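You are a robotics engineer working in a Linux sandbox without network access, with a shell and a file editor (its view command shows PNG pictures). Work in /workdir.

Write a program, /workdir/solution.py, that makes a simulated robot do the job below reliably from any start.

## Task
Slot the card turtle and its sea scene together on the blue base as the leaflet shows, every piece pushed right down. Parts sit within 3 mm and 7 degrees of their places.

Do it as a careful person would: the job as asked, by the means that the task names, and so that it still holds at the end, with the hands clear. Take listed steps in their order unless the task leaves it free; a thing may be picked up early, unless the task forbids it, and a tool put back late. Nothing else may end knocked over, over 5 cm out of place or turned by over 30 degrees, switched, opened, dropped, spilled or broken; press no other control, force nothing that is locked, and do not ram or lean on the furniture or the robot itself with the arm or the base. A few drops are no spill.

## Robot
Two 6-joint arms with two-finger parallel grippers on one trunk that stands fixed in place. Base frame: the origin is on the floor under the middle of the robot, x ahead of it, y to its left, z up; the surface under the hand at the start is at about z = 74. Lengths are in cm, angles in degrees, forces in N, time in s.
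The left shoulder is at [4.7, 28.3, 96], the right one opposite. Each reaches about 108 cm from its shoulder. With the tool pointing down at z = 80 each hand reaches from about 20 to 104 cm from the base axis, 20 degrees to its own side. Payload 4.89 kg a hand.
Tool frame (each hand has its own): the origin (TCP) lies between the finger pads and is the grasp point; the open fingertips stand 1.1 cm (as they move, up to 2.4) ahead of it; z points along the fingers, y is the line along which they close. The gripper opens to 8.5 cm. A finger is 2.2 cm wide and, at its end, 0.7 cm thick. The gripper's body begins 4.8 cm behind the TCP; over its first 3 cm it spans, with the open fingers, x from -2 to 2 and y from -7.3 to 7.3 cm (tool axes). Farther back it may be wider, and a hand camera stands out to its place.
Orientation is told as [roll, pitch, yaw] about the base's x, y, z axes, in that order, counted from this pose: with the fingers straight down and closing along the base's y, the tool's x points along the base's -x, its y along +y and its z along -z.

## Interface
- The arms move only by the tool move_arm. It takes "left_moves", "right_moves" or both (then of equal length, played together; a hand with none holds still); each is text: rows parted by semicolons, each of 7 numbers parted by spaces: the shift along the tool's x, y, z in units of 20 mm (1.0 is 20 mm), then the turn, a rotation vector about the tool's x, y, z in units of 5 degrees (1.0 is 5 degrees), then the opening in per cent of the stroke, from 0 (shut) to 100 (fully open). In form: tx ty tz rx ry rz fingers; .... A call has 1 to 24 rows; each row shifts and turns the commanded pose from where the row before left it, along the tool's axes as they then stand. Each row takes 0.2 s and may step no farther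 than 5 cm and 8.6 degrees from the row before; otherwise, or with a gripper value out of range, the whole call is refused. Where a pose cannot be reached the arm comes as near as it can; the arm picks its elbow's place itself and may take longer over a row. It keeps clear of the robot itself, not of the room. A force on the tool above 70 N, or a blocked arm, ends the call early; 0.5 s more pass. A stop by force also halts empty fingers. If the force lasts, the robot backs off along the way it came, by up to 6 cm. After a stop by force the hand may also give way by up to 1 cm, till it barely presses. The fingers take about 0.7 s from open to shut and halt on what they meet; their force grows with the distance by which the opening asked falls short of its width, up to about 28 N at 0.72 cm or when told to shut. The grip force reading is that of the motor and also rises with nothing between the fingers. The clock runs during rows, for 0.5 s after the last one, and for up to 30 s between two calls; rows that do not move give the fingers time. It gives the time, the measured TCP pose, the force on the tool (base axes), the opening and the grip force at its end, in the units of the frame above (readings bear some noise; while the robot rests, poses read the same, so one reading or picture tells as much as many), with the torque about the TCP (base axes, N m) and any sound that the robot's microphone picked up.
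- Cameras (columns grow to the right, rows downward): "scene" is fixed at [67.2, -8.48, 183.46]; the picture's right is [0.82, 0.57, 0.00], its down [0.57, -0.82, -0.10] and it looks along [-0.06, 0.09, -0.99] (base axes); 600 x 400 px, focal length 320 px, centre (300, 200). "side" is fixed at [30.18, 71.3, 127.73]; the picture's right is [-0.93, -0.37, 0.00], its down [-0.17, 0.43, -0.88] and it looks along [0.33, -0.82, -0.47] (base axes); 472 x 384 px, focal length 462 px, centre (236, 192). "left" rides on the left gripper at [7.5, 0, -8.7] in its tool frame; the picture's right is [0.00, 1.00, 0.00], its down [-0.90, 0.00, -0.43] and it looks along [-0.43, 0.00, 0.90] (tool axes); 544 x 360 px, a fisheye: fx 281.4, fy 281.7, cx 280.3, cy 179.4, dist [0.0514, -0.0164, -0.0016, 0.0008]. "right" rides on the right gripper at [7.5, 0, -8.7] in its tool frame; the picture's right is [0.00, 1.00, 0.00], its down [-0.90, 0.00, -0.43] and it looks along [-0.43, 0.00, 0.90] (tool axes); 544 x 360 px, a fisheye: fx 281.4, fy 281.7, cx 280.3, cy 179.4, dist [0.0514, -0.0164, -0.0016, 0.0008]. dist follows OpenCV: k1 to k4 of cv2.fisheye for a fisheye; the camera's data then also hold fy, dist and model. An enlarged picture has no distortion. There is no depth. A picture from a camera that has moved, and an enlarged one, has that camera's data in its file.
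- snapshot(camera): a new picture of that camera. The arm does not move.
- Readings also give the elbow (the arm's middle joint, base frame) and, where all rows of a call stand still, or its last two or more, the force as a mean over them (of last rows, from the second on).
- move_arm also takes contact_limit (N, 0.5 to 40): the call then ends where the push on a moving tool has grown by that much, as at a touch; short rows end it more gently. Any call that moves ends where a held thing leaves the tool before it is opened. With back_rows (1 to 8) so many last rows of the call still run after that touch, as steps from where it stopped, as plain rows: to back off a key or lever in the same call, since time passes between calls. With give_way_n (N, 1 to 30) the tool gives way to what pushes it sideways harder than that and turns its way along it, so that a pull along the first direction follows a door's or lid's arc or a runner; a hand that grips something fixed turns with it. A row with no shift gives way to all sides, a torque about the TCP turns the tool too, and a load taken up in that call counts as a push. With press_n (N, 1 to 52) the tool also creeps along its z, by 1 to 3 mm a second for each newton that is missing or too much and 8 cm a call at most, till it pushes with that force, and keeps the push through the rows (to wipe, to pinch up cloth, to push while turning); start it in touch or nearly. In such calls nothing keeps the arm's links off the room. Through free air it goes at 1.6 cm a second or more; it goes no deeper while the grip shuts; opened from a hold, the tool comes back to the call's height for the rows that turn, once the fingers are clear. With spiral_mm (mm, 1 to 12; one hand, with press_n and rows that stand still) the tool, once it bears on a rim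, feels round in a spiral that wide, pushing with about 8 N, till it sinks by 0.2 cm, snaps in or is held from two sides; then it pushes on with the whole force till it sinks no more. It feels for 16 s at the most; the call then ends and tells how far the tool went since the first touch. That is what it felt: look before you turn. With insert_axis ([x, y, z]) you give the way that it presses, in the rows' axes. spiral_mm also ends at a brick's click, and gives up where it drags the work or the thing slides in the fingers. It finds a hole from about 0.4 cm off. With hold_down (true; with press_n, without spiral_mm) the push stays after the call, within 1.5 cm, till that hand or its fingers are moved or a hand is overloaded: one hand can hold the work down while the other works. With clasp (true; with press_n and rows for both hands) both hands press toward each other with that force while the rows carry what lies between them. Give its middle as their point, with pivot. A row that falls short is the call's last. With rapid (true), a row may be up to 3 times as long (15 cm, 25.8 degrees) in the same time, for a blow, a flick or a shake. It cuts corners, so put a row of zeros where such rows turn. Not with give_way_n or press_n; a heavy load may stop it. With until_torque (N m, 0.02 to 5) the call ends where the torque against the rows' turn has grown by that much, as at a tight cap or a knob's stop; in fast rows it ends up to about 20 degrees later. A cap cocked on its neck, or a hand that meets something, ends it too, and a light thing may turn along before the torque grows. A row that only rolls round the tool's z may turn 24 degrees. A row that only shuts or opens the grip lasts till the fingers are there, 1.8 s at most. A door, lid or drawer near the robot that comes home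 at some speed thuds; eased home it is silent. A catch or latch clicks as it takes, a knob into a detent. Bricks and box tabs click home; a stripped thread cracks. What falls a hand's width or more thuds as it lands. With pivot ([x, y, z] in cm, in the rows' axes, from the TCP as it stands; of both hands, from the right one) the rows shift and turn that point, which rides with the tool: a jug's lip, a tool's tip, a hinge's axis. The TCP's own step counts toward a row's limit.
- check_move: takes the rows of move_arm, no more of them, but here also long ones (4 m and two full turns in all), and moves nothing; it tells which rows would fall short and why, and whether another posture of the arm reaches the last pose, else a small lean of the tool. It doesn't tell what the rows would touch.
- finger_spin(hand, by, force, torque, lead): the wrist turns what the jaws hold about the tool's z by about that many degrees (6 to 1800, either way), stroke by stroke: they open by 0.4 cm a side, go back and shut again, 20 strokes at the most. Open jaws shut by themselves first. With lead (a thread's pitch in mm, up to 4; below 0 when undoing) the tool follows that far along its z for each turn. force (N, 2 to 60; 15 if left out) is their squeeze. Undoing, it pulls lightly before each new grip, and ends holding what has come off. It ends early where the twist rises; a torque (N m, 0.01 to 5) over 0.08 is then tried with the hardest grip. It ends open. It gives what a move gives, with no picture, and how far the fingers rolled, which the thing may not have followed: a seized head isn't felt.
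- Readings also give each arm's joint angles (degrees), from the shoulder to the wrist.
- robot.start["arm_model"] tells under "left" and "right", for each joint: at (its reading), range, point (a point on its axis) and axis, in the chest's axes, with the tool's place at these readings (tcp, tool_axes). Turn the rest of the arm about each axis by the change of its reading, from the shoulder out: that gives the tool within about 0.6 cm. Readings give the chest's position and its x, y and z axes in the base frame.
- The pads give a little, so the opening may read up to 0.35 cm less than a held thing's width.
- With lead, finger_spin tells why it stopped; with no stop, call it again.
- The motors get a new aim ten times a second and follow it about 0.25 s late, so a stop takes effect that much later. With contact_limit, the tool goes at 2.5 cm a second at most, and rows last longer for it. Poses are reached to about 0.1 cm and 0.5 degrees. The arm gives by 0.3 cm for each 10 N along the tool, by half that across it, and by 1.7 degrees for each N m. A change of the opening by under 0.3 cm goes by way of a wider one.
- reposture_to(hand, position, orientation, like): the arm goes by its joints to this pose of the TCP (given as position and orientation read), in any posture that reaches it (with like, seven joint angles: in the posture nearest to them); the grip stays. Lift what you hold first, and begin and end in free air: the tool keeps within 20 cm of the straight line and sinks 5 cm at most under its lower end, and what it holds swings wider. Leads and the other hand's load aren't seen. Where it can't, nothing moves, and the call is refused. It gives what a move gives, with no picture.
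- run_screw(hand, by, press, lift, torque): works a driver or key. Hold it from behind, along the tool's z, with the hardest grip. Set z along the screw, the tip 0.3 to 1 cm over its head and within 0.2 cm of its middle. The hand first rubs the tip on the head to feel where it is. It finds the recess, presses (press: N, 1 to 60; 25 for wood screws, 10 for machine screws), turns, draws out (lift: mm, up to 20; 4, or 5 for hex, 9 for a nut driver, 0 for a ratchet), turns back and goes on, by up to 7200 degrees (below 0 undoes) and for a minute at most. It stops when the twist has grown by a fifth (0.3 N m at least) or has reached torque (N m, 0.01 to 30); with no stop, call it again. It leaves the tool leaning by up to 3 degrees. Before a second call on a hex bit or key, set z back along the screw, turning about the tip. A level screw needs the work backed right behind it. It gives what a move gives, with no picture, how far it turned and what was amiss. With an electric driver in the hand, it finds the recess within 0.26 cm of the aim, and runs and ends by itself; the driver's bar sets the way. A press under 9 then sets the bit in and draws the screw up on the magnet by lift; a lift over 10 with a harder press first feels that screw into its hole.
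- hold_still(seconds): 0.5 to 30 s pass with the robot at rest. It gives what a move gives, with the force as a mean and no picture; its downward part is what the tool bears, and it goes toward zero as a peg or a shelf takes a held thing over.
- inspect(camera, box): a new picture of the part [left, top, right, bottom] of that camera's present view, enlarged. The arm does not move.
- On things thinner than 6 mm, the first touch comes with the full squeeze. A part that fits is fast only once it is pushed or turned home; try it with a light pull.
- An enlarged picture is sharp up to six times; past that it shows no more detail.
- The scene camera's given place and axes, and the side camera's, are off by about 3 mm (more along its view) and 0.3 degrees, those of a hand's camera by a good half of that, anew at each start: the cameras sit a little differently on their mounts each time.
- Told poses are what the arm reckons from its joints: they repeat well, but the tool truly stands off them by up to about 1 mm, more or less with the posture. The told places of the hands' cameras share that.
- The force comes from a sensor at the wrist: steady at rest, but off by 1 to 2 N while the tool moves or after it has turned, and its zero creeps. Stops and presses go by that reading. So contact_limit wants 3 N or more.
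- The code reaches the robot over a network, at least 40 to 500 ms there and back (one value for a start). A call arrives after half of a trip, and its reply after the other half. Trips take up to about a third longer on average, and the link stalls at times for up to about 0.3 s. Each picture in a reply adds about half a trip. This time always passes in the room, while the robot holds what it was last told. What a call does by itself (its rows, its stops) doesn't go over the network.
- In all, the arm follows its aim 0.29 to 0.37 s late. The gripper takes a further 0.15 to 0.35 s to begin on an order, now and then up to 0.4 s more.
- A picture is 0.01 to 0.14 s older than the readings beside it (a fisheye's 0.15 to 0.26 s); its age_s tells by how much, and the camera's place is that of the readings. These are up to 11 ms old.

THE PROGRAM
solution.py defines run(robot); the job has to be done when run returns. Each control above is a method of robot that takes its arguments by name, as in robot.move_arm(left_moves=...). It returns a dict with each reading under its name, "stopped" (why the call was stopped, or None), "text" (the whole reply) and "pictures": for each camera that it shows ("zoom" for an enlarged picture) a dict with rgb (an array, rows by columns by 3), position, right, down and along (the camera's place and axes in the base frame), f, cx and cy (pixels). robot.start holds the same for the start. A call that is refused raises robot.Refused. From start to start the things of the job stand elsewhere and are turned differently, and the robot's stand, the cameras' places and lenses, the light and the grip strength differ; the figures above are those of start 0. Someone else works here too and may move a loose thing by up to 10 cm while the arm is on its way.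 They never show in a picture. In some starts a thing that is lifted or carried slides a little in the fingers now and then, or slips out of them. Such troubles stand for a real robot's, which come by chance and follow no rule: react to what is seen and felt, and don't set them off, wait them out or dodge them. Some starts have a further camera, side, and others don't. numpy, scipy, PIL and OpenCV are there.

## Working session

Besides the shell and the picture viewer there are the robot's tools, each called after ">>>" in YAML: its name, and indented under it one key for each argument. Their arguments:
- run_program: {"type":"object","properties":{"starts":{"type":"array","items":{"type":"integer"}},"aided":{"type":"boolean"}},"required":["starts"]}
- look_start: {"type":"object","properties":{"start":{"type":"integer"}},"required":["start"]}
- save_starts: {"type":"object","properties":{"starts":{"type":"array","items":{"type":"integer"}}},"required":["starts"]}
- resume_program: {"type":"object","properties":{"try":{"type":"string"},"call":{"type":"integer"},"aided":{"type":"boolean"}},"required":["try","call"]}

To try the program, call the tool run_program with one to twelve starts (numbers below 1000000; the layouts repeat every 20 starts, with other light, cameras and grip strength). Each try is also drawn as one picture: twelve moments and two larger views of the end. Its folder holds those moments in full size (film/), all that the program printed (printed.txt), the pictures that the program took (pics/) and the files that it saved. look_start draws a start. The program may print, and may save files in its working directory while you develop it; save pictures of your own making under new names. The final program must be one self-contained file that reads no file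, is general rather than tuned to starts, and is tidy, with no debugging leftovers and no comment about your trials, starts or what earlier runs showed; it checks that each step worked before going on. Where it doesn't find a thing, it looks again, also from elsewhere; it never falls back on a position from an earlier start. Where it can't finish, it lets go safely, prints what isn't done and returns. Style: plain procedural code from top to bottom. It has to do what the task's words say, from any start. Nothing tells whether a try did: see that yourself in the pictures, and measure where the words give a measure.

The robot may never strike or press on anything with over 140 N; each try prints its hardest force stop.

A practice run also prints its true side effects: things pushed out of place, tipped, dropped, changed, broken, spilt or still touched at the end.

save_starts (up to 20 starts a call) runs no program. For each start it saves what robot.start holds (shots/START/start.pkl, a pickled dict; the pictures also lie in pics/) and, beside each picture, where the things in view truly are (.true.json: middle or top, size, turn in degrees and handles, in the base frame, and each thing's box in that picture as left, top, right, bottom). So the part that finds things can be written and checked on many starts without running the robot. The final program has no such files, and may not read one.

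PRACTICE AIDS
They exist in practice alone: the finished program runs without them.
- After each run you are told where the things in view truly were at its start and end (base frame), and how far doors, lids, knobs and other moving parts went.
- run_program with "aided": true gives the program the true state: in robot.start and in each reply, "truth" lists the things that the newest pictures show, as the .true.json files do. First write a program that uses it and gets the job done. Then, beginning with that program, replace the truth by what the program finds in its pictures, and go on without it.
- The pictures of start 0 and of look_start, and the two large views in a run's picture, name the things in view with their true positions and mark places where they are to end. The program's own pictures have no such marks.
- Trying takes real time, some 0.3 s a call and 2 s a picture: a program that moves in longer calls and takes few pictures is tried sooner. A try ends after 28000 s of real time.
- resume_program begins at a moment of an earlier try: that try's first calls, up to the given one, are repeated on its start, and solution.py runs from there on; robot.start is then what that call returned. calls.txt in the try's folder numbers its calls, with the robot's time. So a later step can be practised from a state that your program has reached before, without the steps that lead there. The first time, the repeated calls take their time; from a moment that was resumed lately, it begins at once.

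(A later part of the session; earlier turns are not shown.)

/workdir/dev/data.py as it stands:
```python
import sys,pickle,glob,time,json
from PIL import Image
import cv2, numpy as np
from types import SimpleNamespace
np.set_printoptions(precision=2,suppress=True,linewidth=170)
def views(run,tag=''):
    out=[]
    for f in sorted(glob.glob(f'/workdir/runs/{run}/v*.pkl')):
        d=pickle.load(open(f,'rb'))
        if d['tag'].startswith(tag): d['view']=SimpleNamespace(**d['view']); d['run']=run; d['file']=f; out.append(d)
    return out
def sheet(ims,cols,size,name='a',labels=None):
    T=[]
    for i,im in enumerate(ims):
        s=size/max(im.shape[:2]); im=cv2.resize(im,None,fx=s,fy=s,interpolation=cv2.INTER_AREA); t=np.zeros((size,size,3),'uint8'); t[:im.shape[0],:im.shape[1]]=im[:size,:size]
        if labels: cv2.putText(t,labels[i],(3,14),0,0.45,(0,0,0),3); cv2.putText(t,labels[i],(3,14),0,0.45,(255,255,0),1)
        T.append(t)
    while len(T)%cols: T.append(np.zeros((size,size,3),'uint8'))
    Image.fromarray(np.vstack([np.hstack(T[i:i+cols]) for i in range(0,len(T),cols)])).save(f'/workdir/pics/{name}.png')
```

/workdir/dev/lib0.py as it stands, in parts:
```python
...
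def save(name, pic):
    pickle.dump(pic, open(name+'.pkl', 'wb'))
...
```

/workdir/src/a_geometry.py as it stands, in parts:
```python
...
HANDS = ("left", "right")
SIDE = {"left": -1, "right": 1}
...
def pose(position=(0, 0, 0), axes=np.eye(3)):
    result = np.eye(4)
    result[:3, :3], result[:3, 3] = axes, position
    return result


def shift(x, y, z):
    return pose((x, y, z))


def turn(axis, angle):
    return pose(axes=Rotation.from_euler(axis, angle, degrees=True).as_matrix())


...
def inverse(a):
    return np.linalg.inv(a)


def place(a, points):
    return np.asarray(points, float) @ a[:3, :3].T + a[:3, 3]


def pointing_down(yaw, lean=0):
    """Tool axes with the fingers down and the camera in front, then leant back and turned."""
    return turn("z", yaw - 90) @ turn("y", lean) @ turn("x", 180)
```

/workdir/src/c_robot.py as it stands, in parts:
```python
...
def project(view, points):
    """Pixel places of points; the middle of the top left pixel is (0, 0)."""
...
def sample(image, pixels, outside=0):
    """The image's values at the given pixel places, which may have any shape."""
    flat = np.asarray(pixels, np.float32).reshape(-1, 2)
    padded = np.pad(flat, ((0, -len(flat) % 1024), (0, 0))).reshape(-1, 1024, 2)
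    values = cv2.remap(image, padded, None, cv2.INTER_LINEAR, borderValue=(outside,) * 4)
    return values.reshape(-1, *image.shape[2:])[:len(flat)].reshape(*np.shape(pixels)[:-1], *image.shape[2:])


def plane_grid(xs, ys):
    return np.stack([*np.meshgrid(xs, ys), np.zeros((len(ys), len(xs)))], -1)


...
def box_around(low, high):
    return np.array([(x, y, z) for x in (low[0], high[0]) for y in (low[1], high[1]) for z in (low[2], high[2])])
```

```bash
cd /workdir; cat > dev/common.py <<'E'
import sys; sys.path.insert(0,'/workdir/dev')
from data import *
import glob as _g
for _f in sorted(_g.glob('/workdir/src/*.py')): exec(compile(open(_f).read(),_f,'exec'))
P = [('long', 'left', 11.6, 32.9, 0, 0, 4.6, 0), ('short', 'left', 0, 32.7, -3, 0, 3.9, 0), ('short', 'right', 0, -32.7, 3, 0, 3.9, 0),
     ('large', 'left', 5.8, 32.7, 0, 0, 4.2, 1.5), ('medium', 'left', -5.8, 33.3, 0, 2.7, 3.9, 1.5), ('medium', 'right', -5.8, -32.3, 0, -2.7, 3.9, -1.5),
     ('small', 'left', -11.6, 32.3, 0, 5.4, 2.7, 1.5), ('small', 'right', -11.6, -31.9, 0, -5.4, 2.7, -1.5),
     ('head', 'left', 5.8, 21.25, 0, 10.1, 4.2, 0.4), ('tail', 'right', -11.6, -23.15, 0, -9.6, 0.9, 0),
     ('lflip', 'left', -5.8, 22.25, -7.3, 4.6, 1.7, 0), ('sflip', 'right', -5.8, -21.85, -7.3, -5.0, 1.1, 0),
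     ('lflip', 'right', 5.8, -25.35, 7.3, 4.6, 1.7, 0), ('sflip', 'left', -11.6, 23.4, 7.3, -5.0, 1.1, 0),
     ('sign', 'right', 11.6, -32.9, 10.1, 0, 9.0, 0), ('weed', 'left', 11.6, 19.7, 10.1, 10.8, 6.8, 0), ('weed', 'right', 11.6, -22.3, 10.1, -10.8, 6.8, 0),
     ('star', 'left', 0, 20.85, -10.1, 10.8, 1.9, 0), ('coral', 'right', 5.8, -33.3, -10.1, -0.4, 2.0, 0), ('fish', 'right', 0, -20.9, -10.1, -10.6, 1.9, 0)]
LONG={'long':'long rib','short':'short rib','large':'large arch','medium':'medium arch','small':'small arch','head':'head','tail':'tail','lflip':'large flipper','sflip':'small flipper','sign':'sign','weed':'seaweed','star':'starfish','coral':'coral','fish':'fish'}
def rack_pose(k):
    nm,h,rx,ry=P[k][:4]; return shift(-ry,rx,-1.0 if abs(P[k][7])>1 else 0)@turn('x',90)
def face(view,T,ur,vr,res,side=0.15):
    g=plane_grid(np.arange(*ur,res),np.arange(vr[1],vr[0],-res))+(0,0,side); return sample(view.rgb,project(view,place(T,g)))
def gridded(im,ur,vr,res):
    im=im.copy()
    for u in range(int(np.ceil(ur[0])),int(ur[1])+1):
        for v in range(int(np.ceil(vr[0])),int(vr[1])+1): cv2.circle(im,(int(round((u-ur[0])/res)),int(round((vr[1]-v)/res))),1,(255,0,255) if u and v else (255,255,255),-1)
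    return im
E
python - <<'E'
exec(open('/workdir/dev/common.py').read())
D=views('011_start8','look'); sheet([d['view'].rgb[::-1,::-1] for d in D]+[d['view'].rgb[::-1,::-1] for d in views('011_start8','survey')][:4],6,280,'a')
ims=[]
for k in (0,2,3,4,6):
    d=views('011_start10',f'obs {k} ')[0] if k!=2 else views('011_start10','obs 1 ')[0]
    kk=1 if k==2 else k; nm,h,rx,ry,px,py,tip,off=P[kk]; arch=abs(off)>1
    T=d['tool'][h]@inverse(shift(-ry-off,rx,tip+2.4)@pointing_down(90*SIDE[h]))@rack_pose(kk)
    side=np.sign(place(inverse(T),d['view'].pose[:3,3])[2])*0.15
    ims.append(gridded(face(d['view'],T,(-8.5,8.5),(-1.3,7.2),0.02,side),(-8.5,8.5),(-1.3,7.2),0.02))
ims.append(ims[0]*0)
Image.fromarray(np.vstack([np.hstack(ims[i:i+2]) for i in (0,2,4)])).save('/workdir/pics/b.png')
E
```

```text
(no output)
```

View /workdir/pics/a.png

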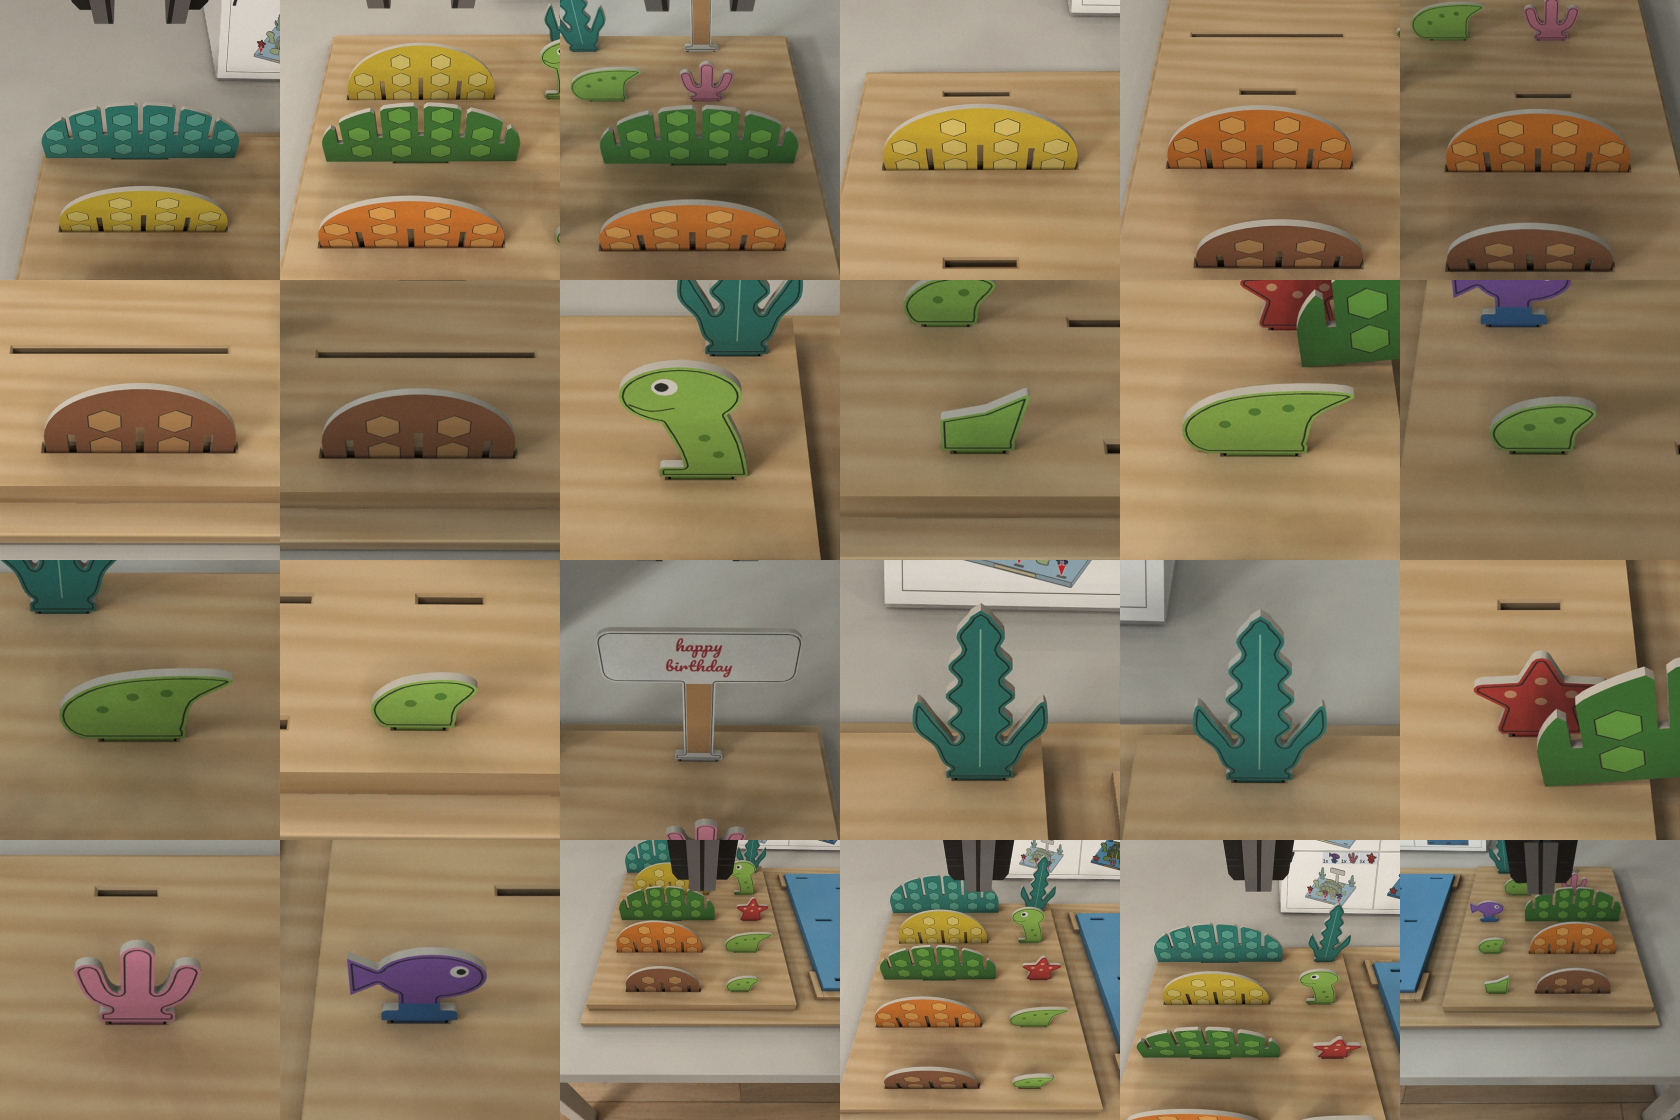

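View /workdir/pics/b.png

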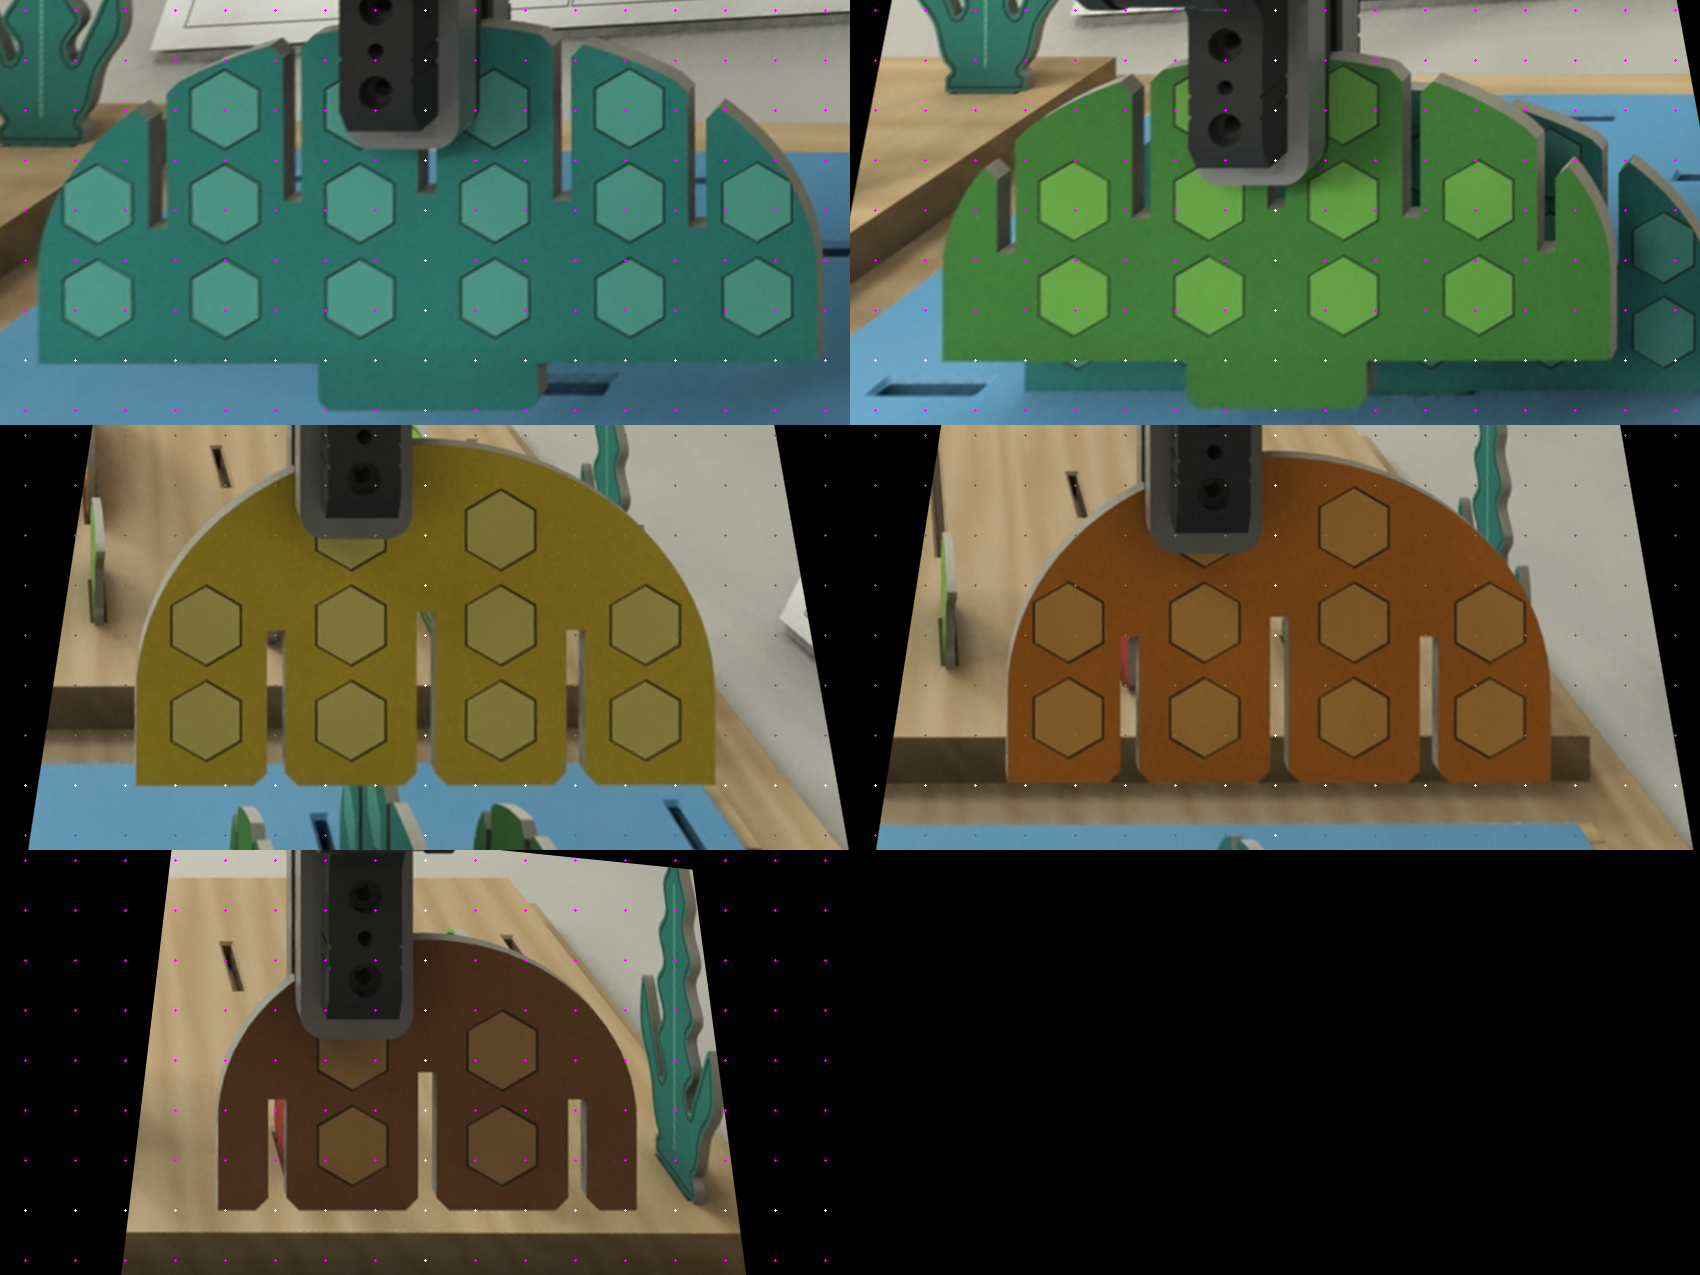

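```bash
cd /workdir; cat > src/b_kit.py <<'E'


# ---------------------------------------------------------------- the kit
# A piece has its own frame: x along the card, y up from the line on which it stands, z out of its face.

WORK_HEIGHT = 76.0  # first guess of the base's top above the floor
BASE_SIZE = (27.0, 22.5)
CARD = 0.3
TAB_DEPTH = 0.95
SLOT_CHAMFER = 0.13
UPRIGHT = turn("x", 90)
CELL = 0.04  # grid on which the shapes are drawn
CORNER = np.array([-10.0, -3.0])

# The leaflet's steps in their order: the piece and its place on the base.
LEAFLET = [
    ("short rib", 0, 3), ("long rib", 0, 0), ("short rib", 0, -3),
    ("large arch", 0, 0), ("medium arch", -2.7, 0), ("medium arch", 2.7, 0),
    ("small arch", -5.4, 0), ("small arch", 5.4, 0),
    ("head", -10.1, 0), ("tail", 9.6, 0),
    ("large flipper", -4.6, 7.3), ("small flipper", 5, 7.3),
    ("large flipper", -4.6, -7.3), ("small flipper", 5, -7.3),
    ("sign", 0, 10.1), ("seaweed", -10.8, 10.1), ("seaweed", 10.8, 10.1),
    ("coral", 0.4, -10.1), ("starfish", -10.8, -10.1), ("fish", 10.6, -10.1),
]

# The dark line printed just inside each figure's edge; of a symmetric figure, its right half.
FIGURES = {
    "head": [
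        1.53, .11, 1.25, 1.96, .71, 3.64, 1.15, 4.43, 1.15, 4.82, 1, 5.2, .42, 5.71, -.14, 5.92, -.93, 5.96,
        -1.41, 5.87, -1.79, 5.71, -2.23, 5.38, -2.47, 5.01, -2.55, 4.66, -2.48, 4.26, -2.04, 3.7, -1.21, 3.26,
        -.65, 1.63, -.47, .57, -.58, .42, -1.31, .36, -1.33, .11],
    "tail": [1.04, .11, 1.04, .49, 1.41, 2.76, .25, 2, -1.16, 1.59, -1.17, .11],
    "large flipper": [
        1.41, .12, 1.45, .32, 1.39, .58, 1.48, 1.35, 1.64, 2.07, 1.91, 2.43, 2.68, 3.04, 2.75, 3.18, 1.96, 3.31,
        1.06, 3.3, -.08, 3.19, -1.07, 2.92, -1.69, 2.57, -2.05, 2.26, -2.35, 1.88, -2.51, 1.39, -2.43, .73,
        -2.21, .36, -1.84, .11],
    "small flipper": [
        1.03, .13, 1.16, 1.13, 1.74, 2.08, 1.72, 2.18, 1.42, 2.39, .93, 2.5, .08, 2.43, -.58, 2.19, -1.08, 1.8,
        -1.47, 1.2, -1.49, .75, -1.33, .31, -1.09, .11],
    "fish": [
        .52, 1.01, .57, 1.29, .67, 1.42, 1.19, 1.55, 1.81, 1.92, 2.01, 2.2, 2.07, 2.51, 1.91, 2.92, 1.44, 3.29,
        .72, 3.51, .08, 3.51, -.67, 3.27, -.99, 3.05, -1.3, 2.71, -1.5, 2.76, -2.14, 3.14, -2.16, 1.84,
        -2.06, 1.82, -1.45, 2.22, -1.27, 2.23, -.59, 1.6, -.54, 1.02],
    "starfish": [1.21, .11, 1.33, .26, 1.08, 1.53, 2.02, 2.39, 2.04, 2.52, 1.88, 2.63, .68, 2.75, .12, 3.94, 0, 3.99],
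    "coral": [
        1.14, .12, 1.14, .37, .89, .47, .79, .71, .89, .87, 1.34, 1.18, 1.64, 1.67, 1.89, 2.71, 1.8, 2.97,
        1.55, 3.06, 1.34, 2.94, 1.06, 1.87, .94, 1.66, .68, 1.46, .5, 1.52, .4, 1.68, .4, 3.59, .34, 3.78,
        .21, 3.89, 0, 3.97],
    "seaweed": [
        1.15, .12, 1.15, .36, .99, .54, .99, .73, 1.28, 1.14, 1.55, 2.19, 2.23, 3.31, 2.28, 3.73, 2.17, 4.59,
        2.08, 4.56, 1.09, 2.29, .86, 2.22, .63, 2.5, .57, 2.65, .61, 3.01, 1.02, 3.6, .65, 4.37, .69, 4.67,
        1.05, 5.19, 1.02, 5.35, .66, 5.85, .62, 6.24, .92, 6.83, .55, 7.41, .45, 7.73, .62, 8.31, .6, 8.51,
        .18, 9.26, 0, 9.4],
    "sign": [
        1.33, .12, 1.33, .37, .97, .38, .76, .61, .76, 7.51, .92, 7.7, 4.3, 7.7, 4.54, 7.75, 4.77, 7.9,
        4.93, 8.17, 4.98, 8.56, 4.97, 10.58, 4.87, 10.85, 4.71, 11.05, 4.3, 11.22, 0, 11.22],
}

# The shell's pieces are slices of one dome: half width, half depth, the slice's offset, and its slits.
RIB_SLITS, ARCH_SLITS = (-5.4, -2.7, 0, 2.7, 5.4), (-3, 0, 3)
SLICES = {
    "long rib": (7.8, 5.8, 0, RIB_SLITS), "short rib": (7.8, 5.8, 3, RIB_SLITS),
    "large arch": (5.8, 7.8, 0, ARCH_SLITS), "medium arch": (5.8, 7.8, 2.7, ARCH_SLITS),
    "small arch": (5.8, 7.8, 5.4, ARCH_SLITS),
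}

# Width of the tab, where the fingertips go on the card, and the printed colour.
PIECES = {
    "long rib": (4.4, (0, 3.4), (45, 125, 115)),
    "short rib": (3.6, (0, 2.9), (70, 130, 55)),
    "large arch": (0, (1.5, 3.5), (200, 170, 45)),
    "medium arch": (0, (1.5, 3.5), (200, 110, 40)),
    "small arch": (0, (1.5, 3.0), (130, 80, 55)),
    "head": (2.2, (-0.3, 2.7), (130, 175, 70)),
    "tail": (1.6, (0, 0.6), (130, 175, 70)),
    "large flipper": (2.4, (0, 0.9), (130, 175, 70)),
    "small flipper": (1.6, (0, 0.7), (130, 175, 70)),
    "sign": (2.2, (0, 7.8), (200, 200, 190)),
    "seaweed": (1.8, (0, 5.8), (45, 125, 115)),
    "starfish": (1.8, (0, 0.9), (170, 50, 45)),
    "coral": (1.8, (0, 0.9), (195, 115, 140)),
    "fish": (1.8, (0, 0.9), (105, 65, 150)),
}
SLOTS = [(x, y, PIECES[name][0] + 0.06) for name, x, y in LEAFLET if PIECES[name][0]]


def draw(mask, points, value=1, margin=0):
    corners = [np.int32(np.round((np.asarray(points) - CORNER) / CELL * 16))]
    cv2.fillPoly(mask, corners, value, shift=4)
    if margin:
        cv2.polylines(mask, corners, True, value, round(2 * margin / CELL) - 1, shift=4)


def rectangle(left, right, bottom, top):
    return [(left, bottom), (right, bottom), (right, top), (left, top)]


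def draw_slice(mask, name):
    """Draws a piece of the shell, and returns the hexagons printed on it."""
    width, depth, offset, slits = SLICES[name]
    scale = np.sqrt(1 - (offset / depth) ** 2)
    angles = np.linspace(0, np.pi, 60)
    dome = np.c_[width * scale * np.cos(angles), 1.8 + 5 * scale * np.sin(angles)]
    draw(mask, [(width * scale, 0), *dome, (-width * scale, 0)])
    for x in slits:
        half = np.interp(x, *dome[::-1].T) / 2
        draw(mask, rectangle(x - 0.17, x + 0.17, *((half, 8) if "rib" in name else (-1, half))), 0)
    borders = np.array([-width * scale, *slits, width * scale])
    hexagon = 0.8 * np.array([(np.sin(a), np.cos(a)) for a in np.radians(np.arange(0, 361, 60))])
    columns = [(a + b) / 2 for a, b in zip(borders, borders[1:]) if b - a > 2]
    return [hexagon + (x, y) for x in columns for y in (1.3, 3.2, 5.1) if y + 0.8 < np.interp(x, *dome[::-1].T)]


def draw_figure(mask, name):
    """Draws one of the figures, and returns the line printed on it."""
    line = np.reshape(FIGURES[name], (-1, 2))
    if line[-1, 0] == 0:
        line = np.r_[line, line[-2::-1] * (-1, 1)]
    draw(mask, line, margin=0.12)
    return [line if name == "fish" else np.r_[line, line[:1]]]


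def along_line(line, spacing):
    length = np.r_[0, np.cumsum(np.linalg.norm(np.diff(line, axis=0), axis=1))]
    marks = np.arange(spacing / 2, length[-1], spacing)
    return np.c_[np.interp(marks, length, line[:, 0]), np.interp(marks, length, line[:, 1]), 0 * marks]


def signed_distance(mask):
    """For each cell, how far it is outside the drawn shape."""
    return np.float32(ndimage.distance_transform_edt(mask == 0) - ndimage.distance_transform_edt(mask)) * CELL


def contour(mask):
    found = max(cv2.findContours(np.uint8(mask), cv2.RETR_EXTERNAL, cv2.CHAIN_APPROX_NONE)[0], key=len)
    corners = cv2.approxPolyDP(found, 1.0, True)[:, 0] * CELL + CORNER
    return np.r_[corners, corners[:1]]


def make_kind(name):
    """The shape of one kind of piece, and the points by which it is recognised."""
    tab, grip, colour = PIECES[name]
    painted = np.zeros((425, 501), np.uint8)
    lines = draw_slice(painted, name) if name in SLICES else draw_figure(painted, name)
    mask = painted.copy()
    if name == "fish":
        draw(mask, rectangle(-1.28, 1.28, 0, 0.55))
        draw(mask, rectangle(-0.64, 0.64, 0, 1))
    if tab:
        draw(mask, rectangle(-tab / 2, tab / 2, -TAB_DEPTH, 0))
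    if name == "sign":
        draw(painted, rectangle(-1, 1, 0.6, 7.6), 0)
    distance = signed_distance(mask)
    spacing = np.sqrt(painted.sum() / 130)
    cells = np.int32(plane_grid(np.arange(0, 500, spacing), np.arange(0, 424, spacing))[..., :2].reshape(-1, 2))
    cells = cells[signed_distance(painted)[cells[:, 1], cells[:, 0]] < -0.2]
    outline, ring = contour(mask), contour(distance < 0.3)
    return SimpleNamespace(
        name=name, tab=tab, grip=np.array(grip), colour=np.array(colour, float), distance=distance,
        outline=np.c_[outline, np.zeros(len(outline))], edge=along_line(outline, 0.3),
        lines=np.concatenate([along_line(line, 0.27 if name in SLICES else 0.15) for line in lines]),
        inside=np.c_[cells * CELL + CORNER, np.zeros(len(cells))], ring=along_line(ring, 0.35),
        symmetric=name in SLICES or FIGURES[name][-1 - 1] == 0)


KINDS = {name: make_kind(name) for name in PIECES}
E
sed -i 's/FIGURES\[name\]\[-1 - 1\]/FIGURES[name][-2]/' src/b_kit.py
python - <<'E'
exec(open('/workdir/dev/common.py').read())
for n,k in KINDS.items(): print(n,len(k.lines),len(k.inside),len(k.ring),len(k.edge),k.symmetric,k.outline.min(0),k.outline.max(0))
import matplotlib
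E
python - <<'E'
exec(open('/workdir/dev/common.py').read())
R=[]
for s in (5,6,7,8,10):
    A=views(f'011_start{s}'); blue={}
    for h in HANDS:
        c=[np.median(sample(d['view'].rgb,project(d['view'],plane_grid(np.arange(-10,10,1.),np.arange(-9,9,1.)))).reshape(-1,3),0) for d in A if d['tag']=='cal' and d['hand']==h]
        blue[h]=np.mean(c,0); print(s,h,blue[h],np.std(c,0))
    for d in A:
        t=d['tag'].split()
        if t[0] not in('look','obs'): continue
        k=int(t[1]); nm,h,rx,ry,px,py,tip,off=P[k]; kind=KINDS[LONG[nm]]; T=rack_pose(k)
        if t[0]=='obs': T=d['tool'][h]@inverse(shift(-ry-off,rx,tip+2.4)@pointing_down(90*SIDE[h]))@T
        side=np.sign(place(inverse(T),d['view'].pose[:3,3])[2])*0.15
        pts=kind.inside[(kind.inside[:,1]<tip-0.2) if t[0]=='obs' else (kind.inside[:,1]>1.2)]
        c=sample(d['view'].rgb,project(d['view'],place(T,pts+(0,0,side)))).astype(float)
        R.append((kind.name,t[0],s,c*np.array([92,152,198])/blue[d['hand']],c))
        if t[0]=='look':
            w=sample(d['view'].rgb,project(d['view'],place(T,[[x,1.0*(abs(off)>1),z] for x in np.arange(-2,2,.3) for z in (1,1.5)]))).astype(float); R.append(('wood','look',s,w*np.array([92,152,198])/blue[d['hand']],w))
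pickle.dump(R,open('/tmp/col.pkl','wb'))
im=np.full((900,1700,3),255,'uint8')
for j in (0,1):
  for n,t,s,c,c0 in R:
    c=(c,c0)[j]; L=np.log(c+8); a=(L[:,0]-L[:,1]); b=(L[:,2]-(L[:,0]+L[:,1])/2)
    for x,y,col in zip(a[::3],b[::3],c[::3]): cv2.circle(im,(int(400+x*270+850*j),int(300-y*270)),1,tuple(int(v) for v in (col/col.max()*200 if n!='wood' else (0,0,0))),-1)
  cv2.line(im,(400+850*j,0),(400+850*j,900),(0,0,0)); cv2.line(im,(0,300),(1700,300),(0,0,0))
Image.fromarray(im).save('/workdir/pics/a.png')
for n in list(KINDS)+['wood']:
  for t in ('look','obs'):
    c=[np.median(r[3],0) for r in R if r[0]==n and r[1]==t]
    if c: c=np.array(c); L=np.log(c+8); ab=np.c_[L[:,0]-L[:,1],L[:,2]-(L[:,0]+L[:,1])/2,L.mean(1)]; print(n,t,np.median(c,0).round(),np.median(ab,0),ab.std(0))
E
```

```text
Traceback (most recent call last):
  File "<stdin>", line 1, in <module>
  File "<string>", line 4, in <module>
  File "/workdir/src/b_kit.py", line 167, in <module>
    KINDS = {name: make_kind(name) for name in PIECES}
                   ~~~~~~~~~^^^^^^
  File "/workdir/src/b_kit.py", line 156, in make_kind
    cells = np.int32(plane_grid(np.arange(0, 500, spacing), np.arange(0, 424, spacing))[..., :2].reshape(-1, 2))
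                     ^^^^^^^^^^
NameError: name 'plane_grid' is not defined
Traceback (most recent call last):
  File "<stdin>", line 1, in <module>
  File "<string>", line 4, in <module>
  File "/workdir/src/b_kit.py", line 167, in <module>
    KINDS = {name: make_kind(name) for name in PIECES}
                   ~~~~~~~~~^^^^^^
  File "/workdir/src/b_kit.py", line 156, in make_kind
    cells = np.int32(plane_grid(np.arange(0, 500, spacing), np.arange(0, 424, spacing))[..., :2].reshape(-1, 2))
                     ^^^^^^^^^^
NameError: name 'plane_grid' is not defined
```

View /workdir/pics/a.png

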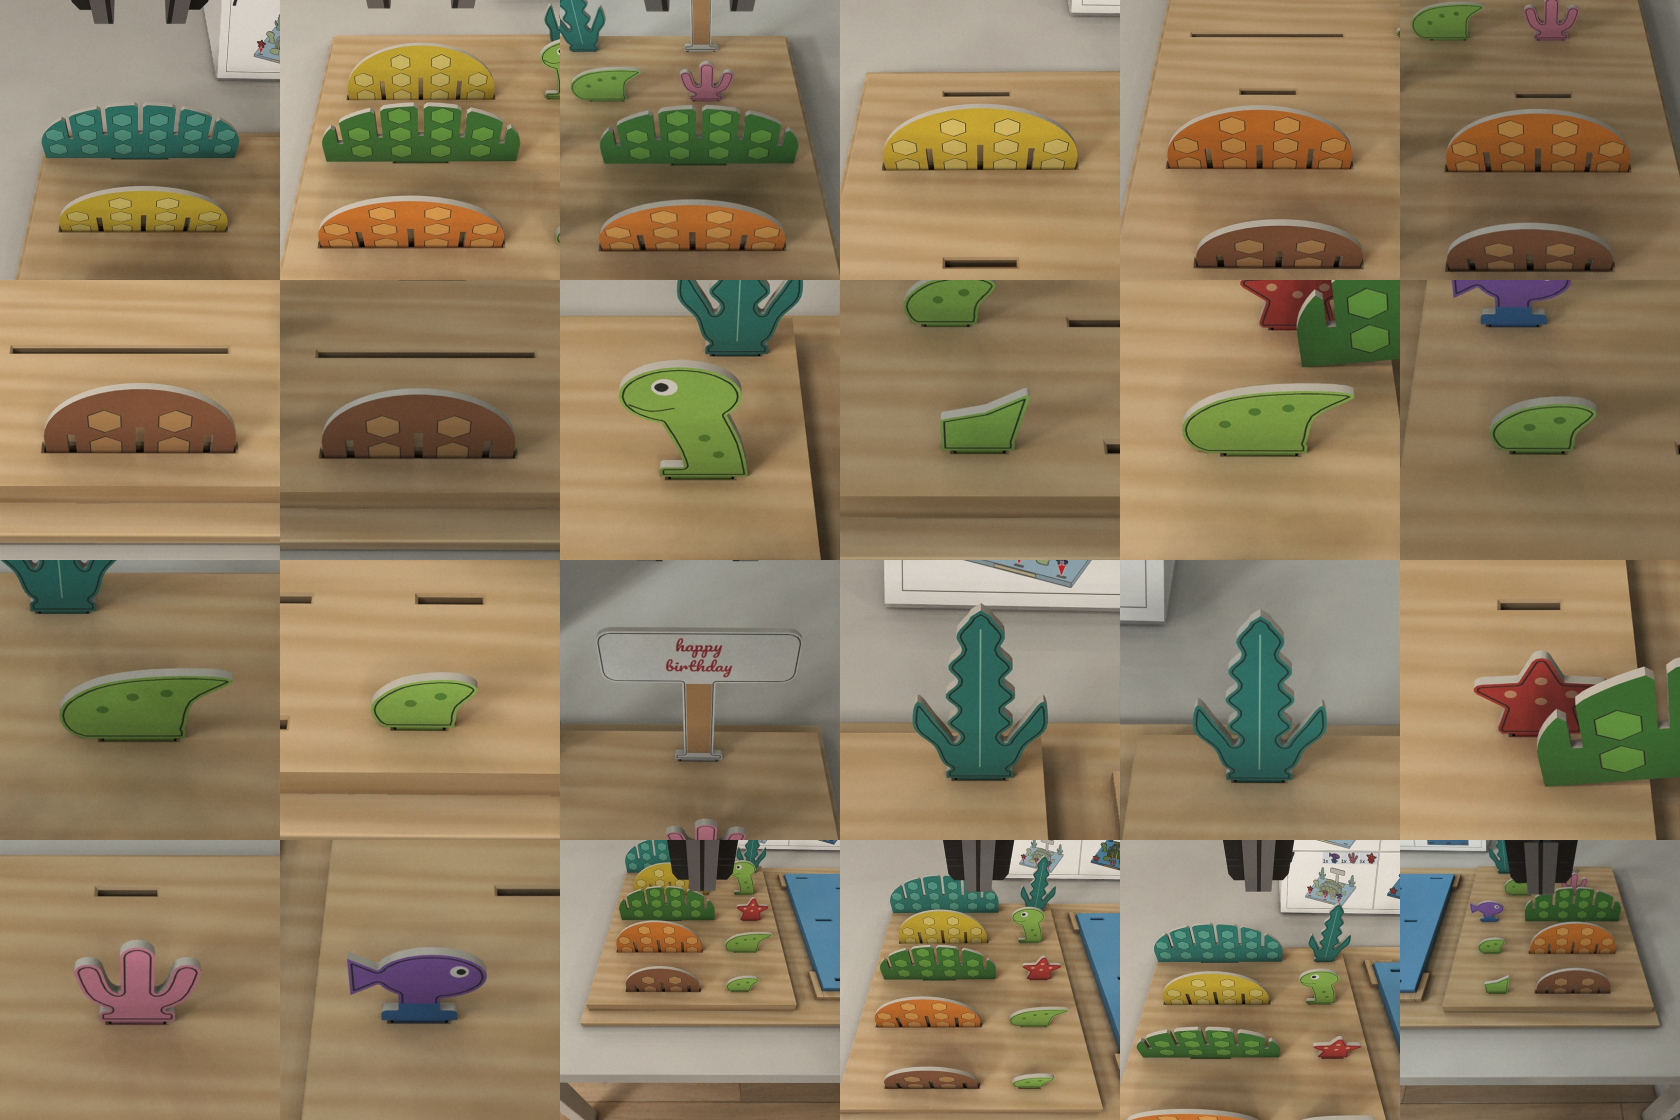

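```bash
cd /workdir; python - <<'E'
import re
s=open('src/c_robot.py').read()
blk=re.search(r'def plane_grid.*?\n\n\n',s,re.S).group(0); s=s.replace(blk,''); 
blk2=re.search(r'\n\ndef box_around.*',s,re.S).group(0); s=s.replace(blk2,'')
open('src/c_robot.py','w').write(s); open('src/a_geometry.py','a').write('\n\n'+blk.rstrip('\n')+'\n'+blk2)
E
cat > dev/t_col.py <<'E'
exec(open('/workdir/dev/common.py').read())
for n,k in KINDS.items(): print(n,len(k.lines),len(k.inside),len(k.ring),len(k.edge),k.symmetric,k.outline.min(0)[:2],k.outline.max(0)[:2])
R=[]
for s in (5,6,7,8,10):
    A=views(f'011_start{s}'); blue={}
    for h in HANDS:
        c=[np.median(sample(d['view'].rgb,project(d['view'],plane_grid(np.arange(-10,10,1.),np.arange(-9,9,1.)))).reshape(-1,3),0) for d in A if d['tag']=='cal' and d['hand']==h]
        blue[h]=np.mean(c,0); print(s,h,blue[h],np.std(c,0))
    for d in A:
        t=d['tag'].split()
        if t[0] not in('look','obs'): continue
        k=int(t[1]); nm,h,rx,ry,px,py,tip,off=P[k]; kind=KINDS[LONG[nm]]; T=rack_pose(k)
        if t[0]=='obs': T=d['tool'][h]@inverse(shift(-ry-off,rx,tip+2.4)@pointing_down(90*SIDE[h]))@T
        side=np.sign(place(inverse(T),d['view'].pose[:3,3])[2])*0.15
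        pts=kind.inside[(kind.inside[:,1]<tip-0.2) if t[0]=='obs' else (kind.inside[:,1]>1.2)]
        c=sample(d['view'].rgb,project(d['view'],place(T,pts+(0,0,side)))).astype(float)
        R.append((kind.name,t[0],s,c*np.array([92,152,198])/blue[d['hand']],c))
        if t[0]=='look':
            w=sample(d['view'].rgb,project(d['view'],place(T,[[x,1.0*(abs(off)>1),z] for x in np.arange(-2,2,.3) for z in (1,1.5)]))).astype(float); R.append(('wood','look',s,w*np.array([92,152,198])/blue[d['hand']],w))
pickle.dump(R,open('/tmp/col.pkl','wb'))
im=np.full((800,1400,3),255,'uint8')
for j in (0,1):
  for n,t,s,c,c0 in R:
    c=(c,c0)[j]; L=np.log(c+8); a=(L[:,0]-L[:,1]); b=(L[:,2]-(L[:,0]+L[:,1])/2)
    for x,y,col in zip(a[::3],b[::3],c[::3]): cv2.circle(im,(int(300+x*250+700*j),int(250-y*250)),1,tuple(int(v) for v in (col/col.max()*200 if n!='wood' else (0,0,0))),-1)
  cv2.line(im,(300+700*j,0),(300+700*j,900),(0,0,0)); cv2.line(im,(0,250),(1700,250),(0,0,0))
Image.fromarray(im).save('/workdir/pics/a.png')
for n in list(KINDS)+['wood']:
  for t in ('look','obs'):
    c=[np.median(r[3],0) for r in R if r[0]==n and r[1]==t and len(r[3])]
    if c: c=np.array(c); L=np.log(c+8); ab=np.c_[L[:,0]-L[:,1],L[:,2]-(L[:,0]+L[:,1])/2,L.mean(1)]; print(n,t,np.median(c,0).round(),np.median(ab,0),ab.std(0))
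E
sed -i 's/^        c=sample(d/        if not len(pts): continue\n        c=sample(d/' dev/t_col.py; python dev/t_col.py
```

```text
long rib 288 113 123 239 True [-7.8  -0.96] [7.8 6.8]
short rib 180 112 109 207 True [-6.68 -0.96] [6.68 6.08]
large arch 180 112 98 171 True [-5.8  0. ] [5.8 6.8]
medium arch 180 115 93 161 True [-5.44  0.  ] [5.44 6.48]
small arch 72 98 75 128 True [-4.2  0. ] [4.2 5.4]
head 124 105 65 71 False [-2.68 -0.96] [1.64 6.08]
tail 62 84 38 39 False [-1.28 -0.96] [1.52 2.84]
large flipper 96 105 53 57 False [-2.64 -0.96] [2.88 3.44]
small flipper 62 99 39 40 False [-1.6  -0.96] [1.88 2.64]
sign 284 111 133 150 True [-5.08 -0.96] [ 5.12 11.36]
seaweed 226 96 93 122 True [-2.4  -0.96] [2.4  9.52]
starfish 93 98 51 55 True [-2.16 -0.96] [2.16 4.12]
coral 129 82 57 73 True [-2.   -0.96] [2.   4.08]
fish 75 90 58 64 False [-2.28 -0.96] [2.2  3.64]
5 left [124.  190.7 230.8] [3.63 5.42 6.17]
5 right [ 77.4 118.6 142.7] [5.2  7.39 8.53]
6 left [104.  155.4 177.8] [4.05 5.35 5.78]
6 right [ 90.2 140.4 165.8] [6.24 8.33 9.3 ]
7 left [100.6 155.9 186.5] [3.01 4.32 5.02]
7 right [ 85.2 131.6 158.4] [2.4  3.44 4.13]
8 left [ 87.8 134.4 162.6] [5.42 7.45 8.5 ]
8 right [ 83.3 132.4 165.8] [0.87 1.02 1.17]
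10 left [103.4 158.  185.1] [3.5  4.6  5.54]
10 right [ 81.2 128.8 153.8] [3.76 5.42 6.01]
long rib look [ 51. 127. 122.] [-0.82  0.35  4.61] [0.02 0.01 0.04]
long rib obs [ 50. 132. 131.] [-0.87  0.44  4.65] [0.01 0.01 0.04]
short rib look [ 59. 108.  53.] [-0.54 -0.37  4.36] [0.01 0.03 0.1 ]
short rib obs [52. 98. 55.] [-0.6  -0.25  4.3 ] [0.02 0.04 0.17]
large arch look [183. 166.  60.] [ 0.09 -1.02  4.88] [0.01 0.02 0.04]
large arch obs [124. 112.  35.] [ 0.1  -1.08  4.48] [0.01 0.01 0.07]
medium arch look [176. 109.  48.] [ 0.43 -0.95  4.66] [0.03 0.04 0.11]
medium arch obs [157.  99.  43.] [ 0.43 -0.94  4.57] [0.02 0.07 0.15]
small arch look [121.  85.  63.] [ 0.32 -0.45  4.55] [0.01 0.02 0.12]
small arch obs [95. 66. 46.] [ 0.33 -0.46  4.31] [0.01 0.04 0.17]
head look [129. 174.  82.] [-0.28 -0.55  4.88] [0.   0.01 0.05]
head obs [133. 182.  90.] [-0.3  -0.51  4.93] [0.06 0.09 0.27]
tail look [111. 150.  71.] [-0.29 -0.57  4.73] [0.01 0.02 0.07]
tail obs [ 97. 121. 102.] [-0.13  0.05  4.67] [0.07 0.23 0.06]
large flipper look [116. 155.  71.] [-0.28 -0.57  4.76] [0.01 0.02 0.14]
large flipper obs [110. 152.  80.] [-0.29 -0.44  4.77] [0.02 0.09 0.23]
small flipper look [113. 154.  74.] [-0.29 -0.54  4.76] [0.01 0.02 0.12]
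small flipper obs [ 95. 128.  66.] [-0.25 -0.41  4.61] [0.06 0.05 0.18]
sign look [170. 173. 170.] [-0.02 -0.01  5.19] [0.01 0.01 0.05]
sign obs [158. 167. 166.] [-0.05  0.02  5.15] [0.01 0.   0.05]
seaweed look [ 48. 113. 107.] [-0.77  0.33  4.52] [0.01 0.01 0.08]
seaweed obs [ 46. 112. 108.] [-0.79  0.35  4.51] [0.01 0.01 0.06]
starfish look [171.  68.  63.] [ 0.85 -0.49  4.6 ] [0.02 0.02 0.08]
starfish obs [181.  70.  64.] [ 0.89 -0.52  4.63] [0.01 0.01 0.04]
coral look [173. 112. 130.] [ 0.41 -0.06  4.97] [0.01 0.01 0.05]
coral obs [197. 138. 162.] [ 0.34 -0.02  5.14] [0.04 0.02 0.02]
fish look [ 91.  66. 120.] [0.29 0.4  4.58] [0.01 0.01 0.04]
fish obs [101. 106. 109.] [-0.04  0.05  4.73] [0.01 0.01 0.04]
wood look [150. 133. 102.] [ 0.11 -0.3   4.91] [0.03 0.03 0.17]
```

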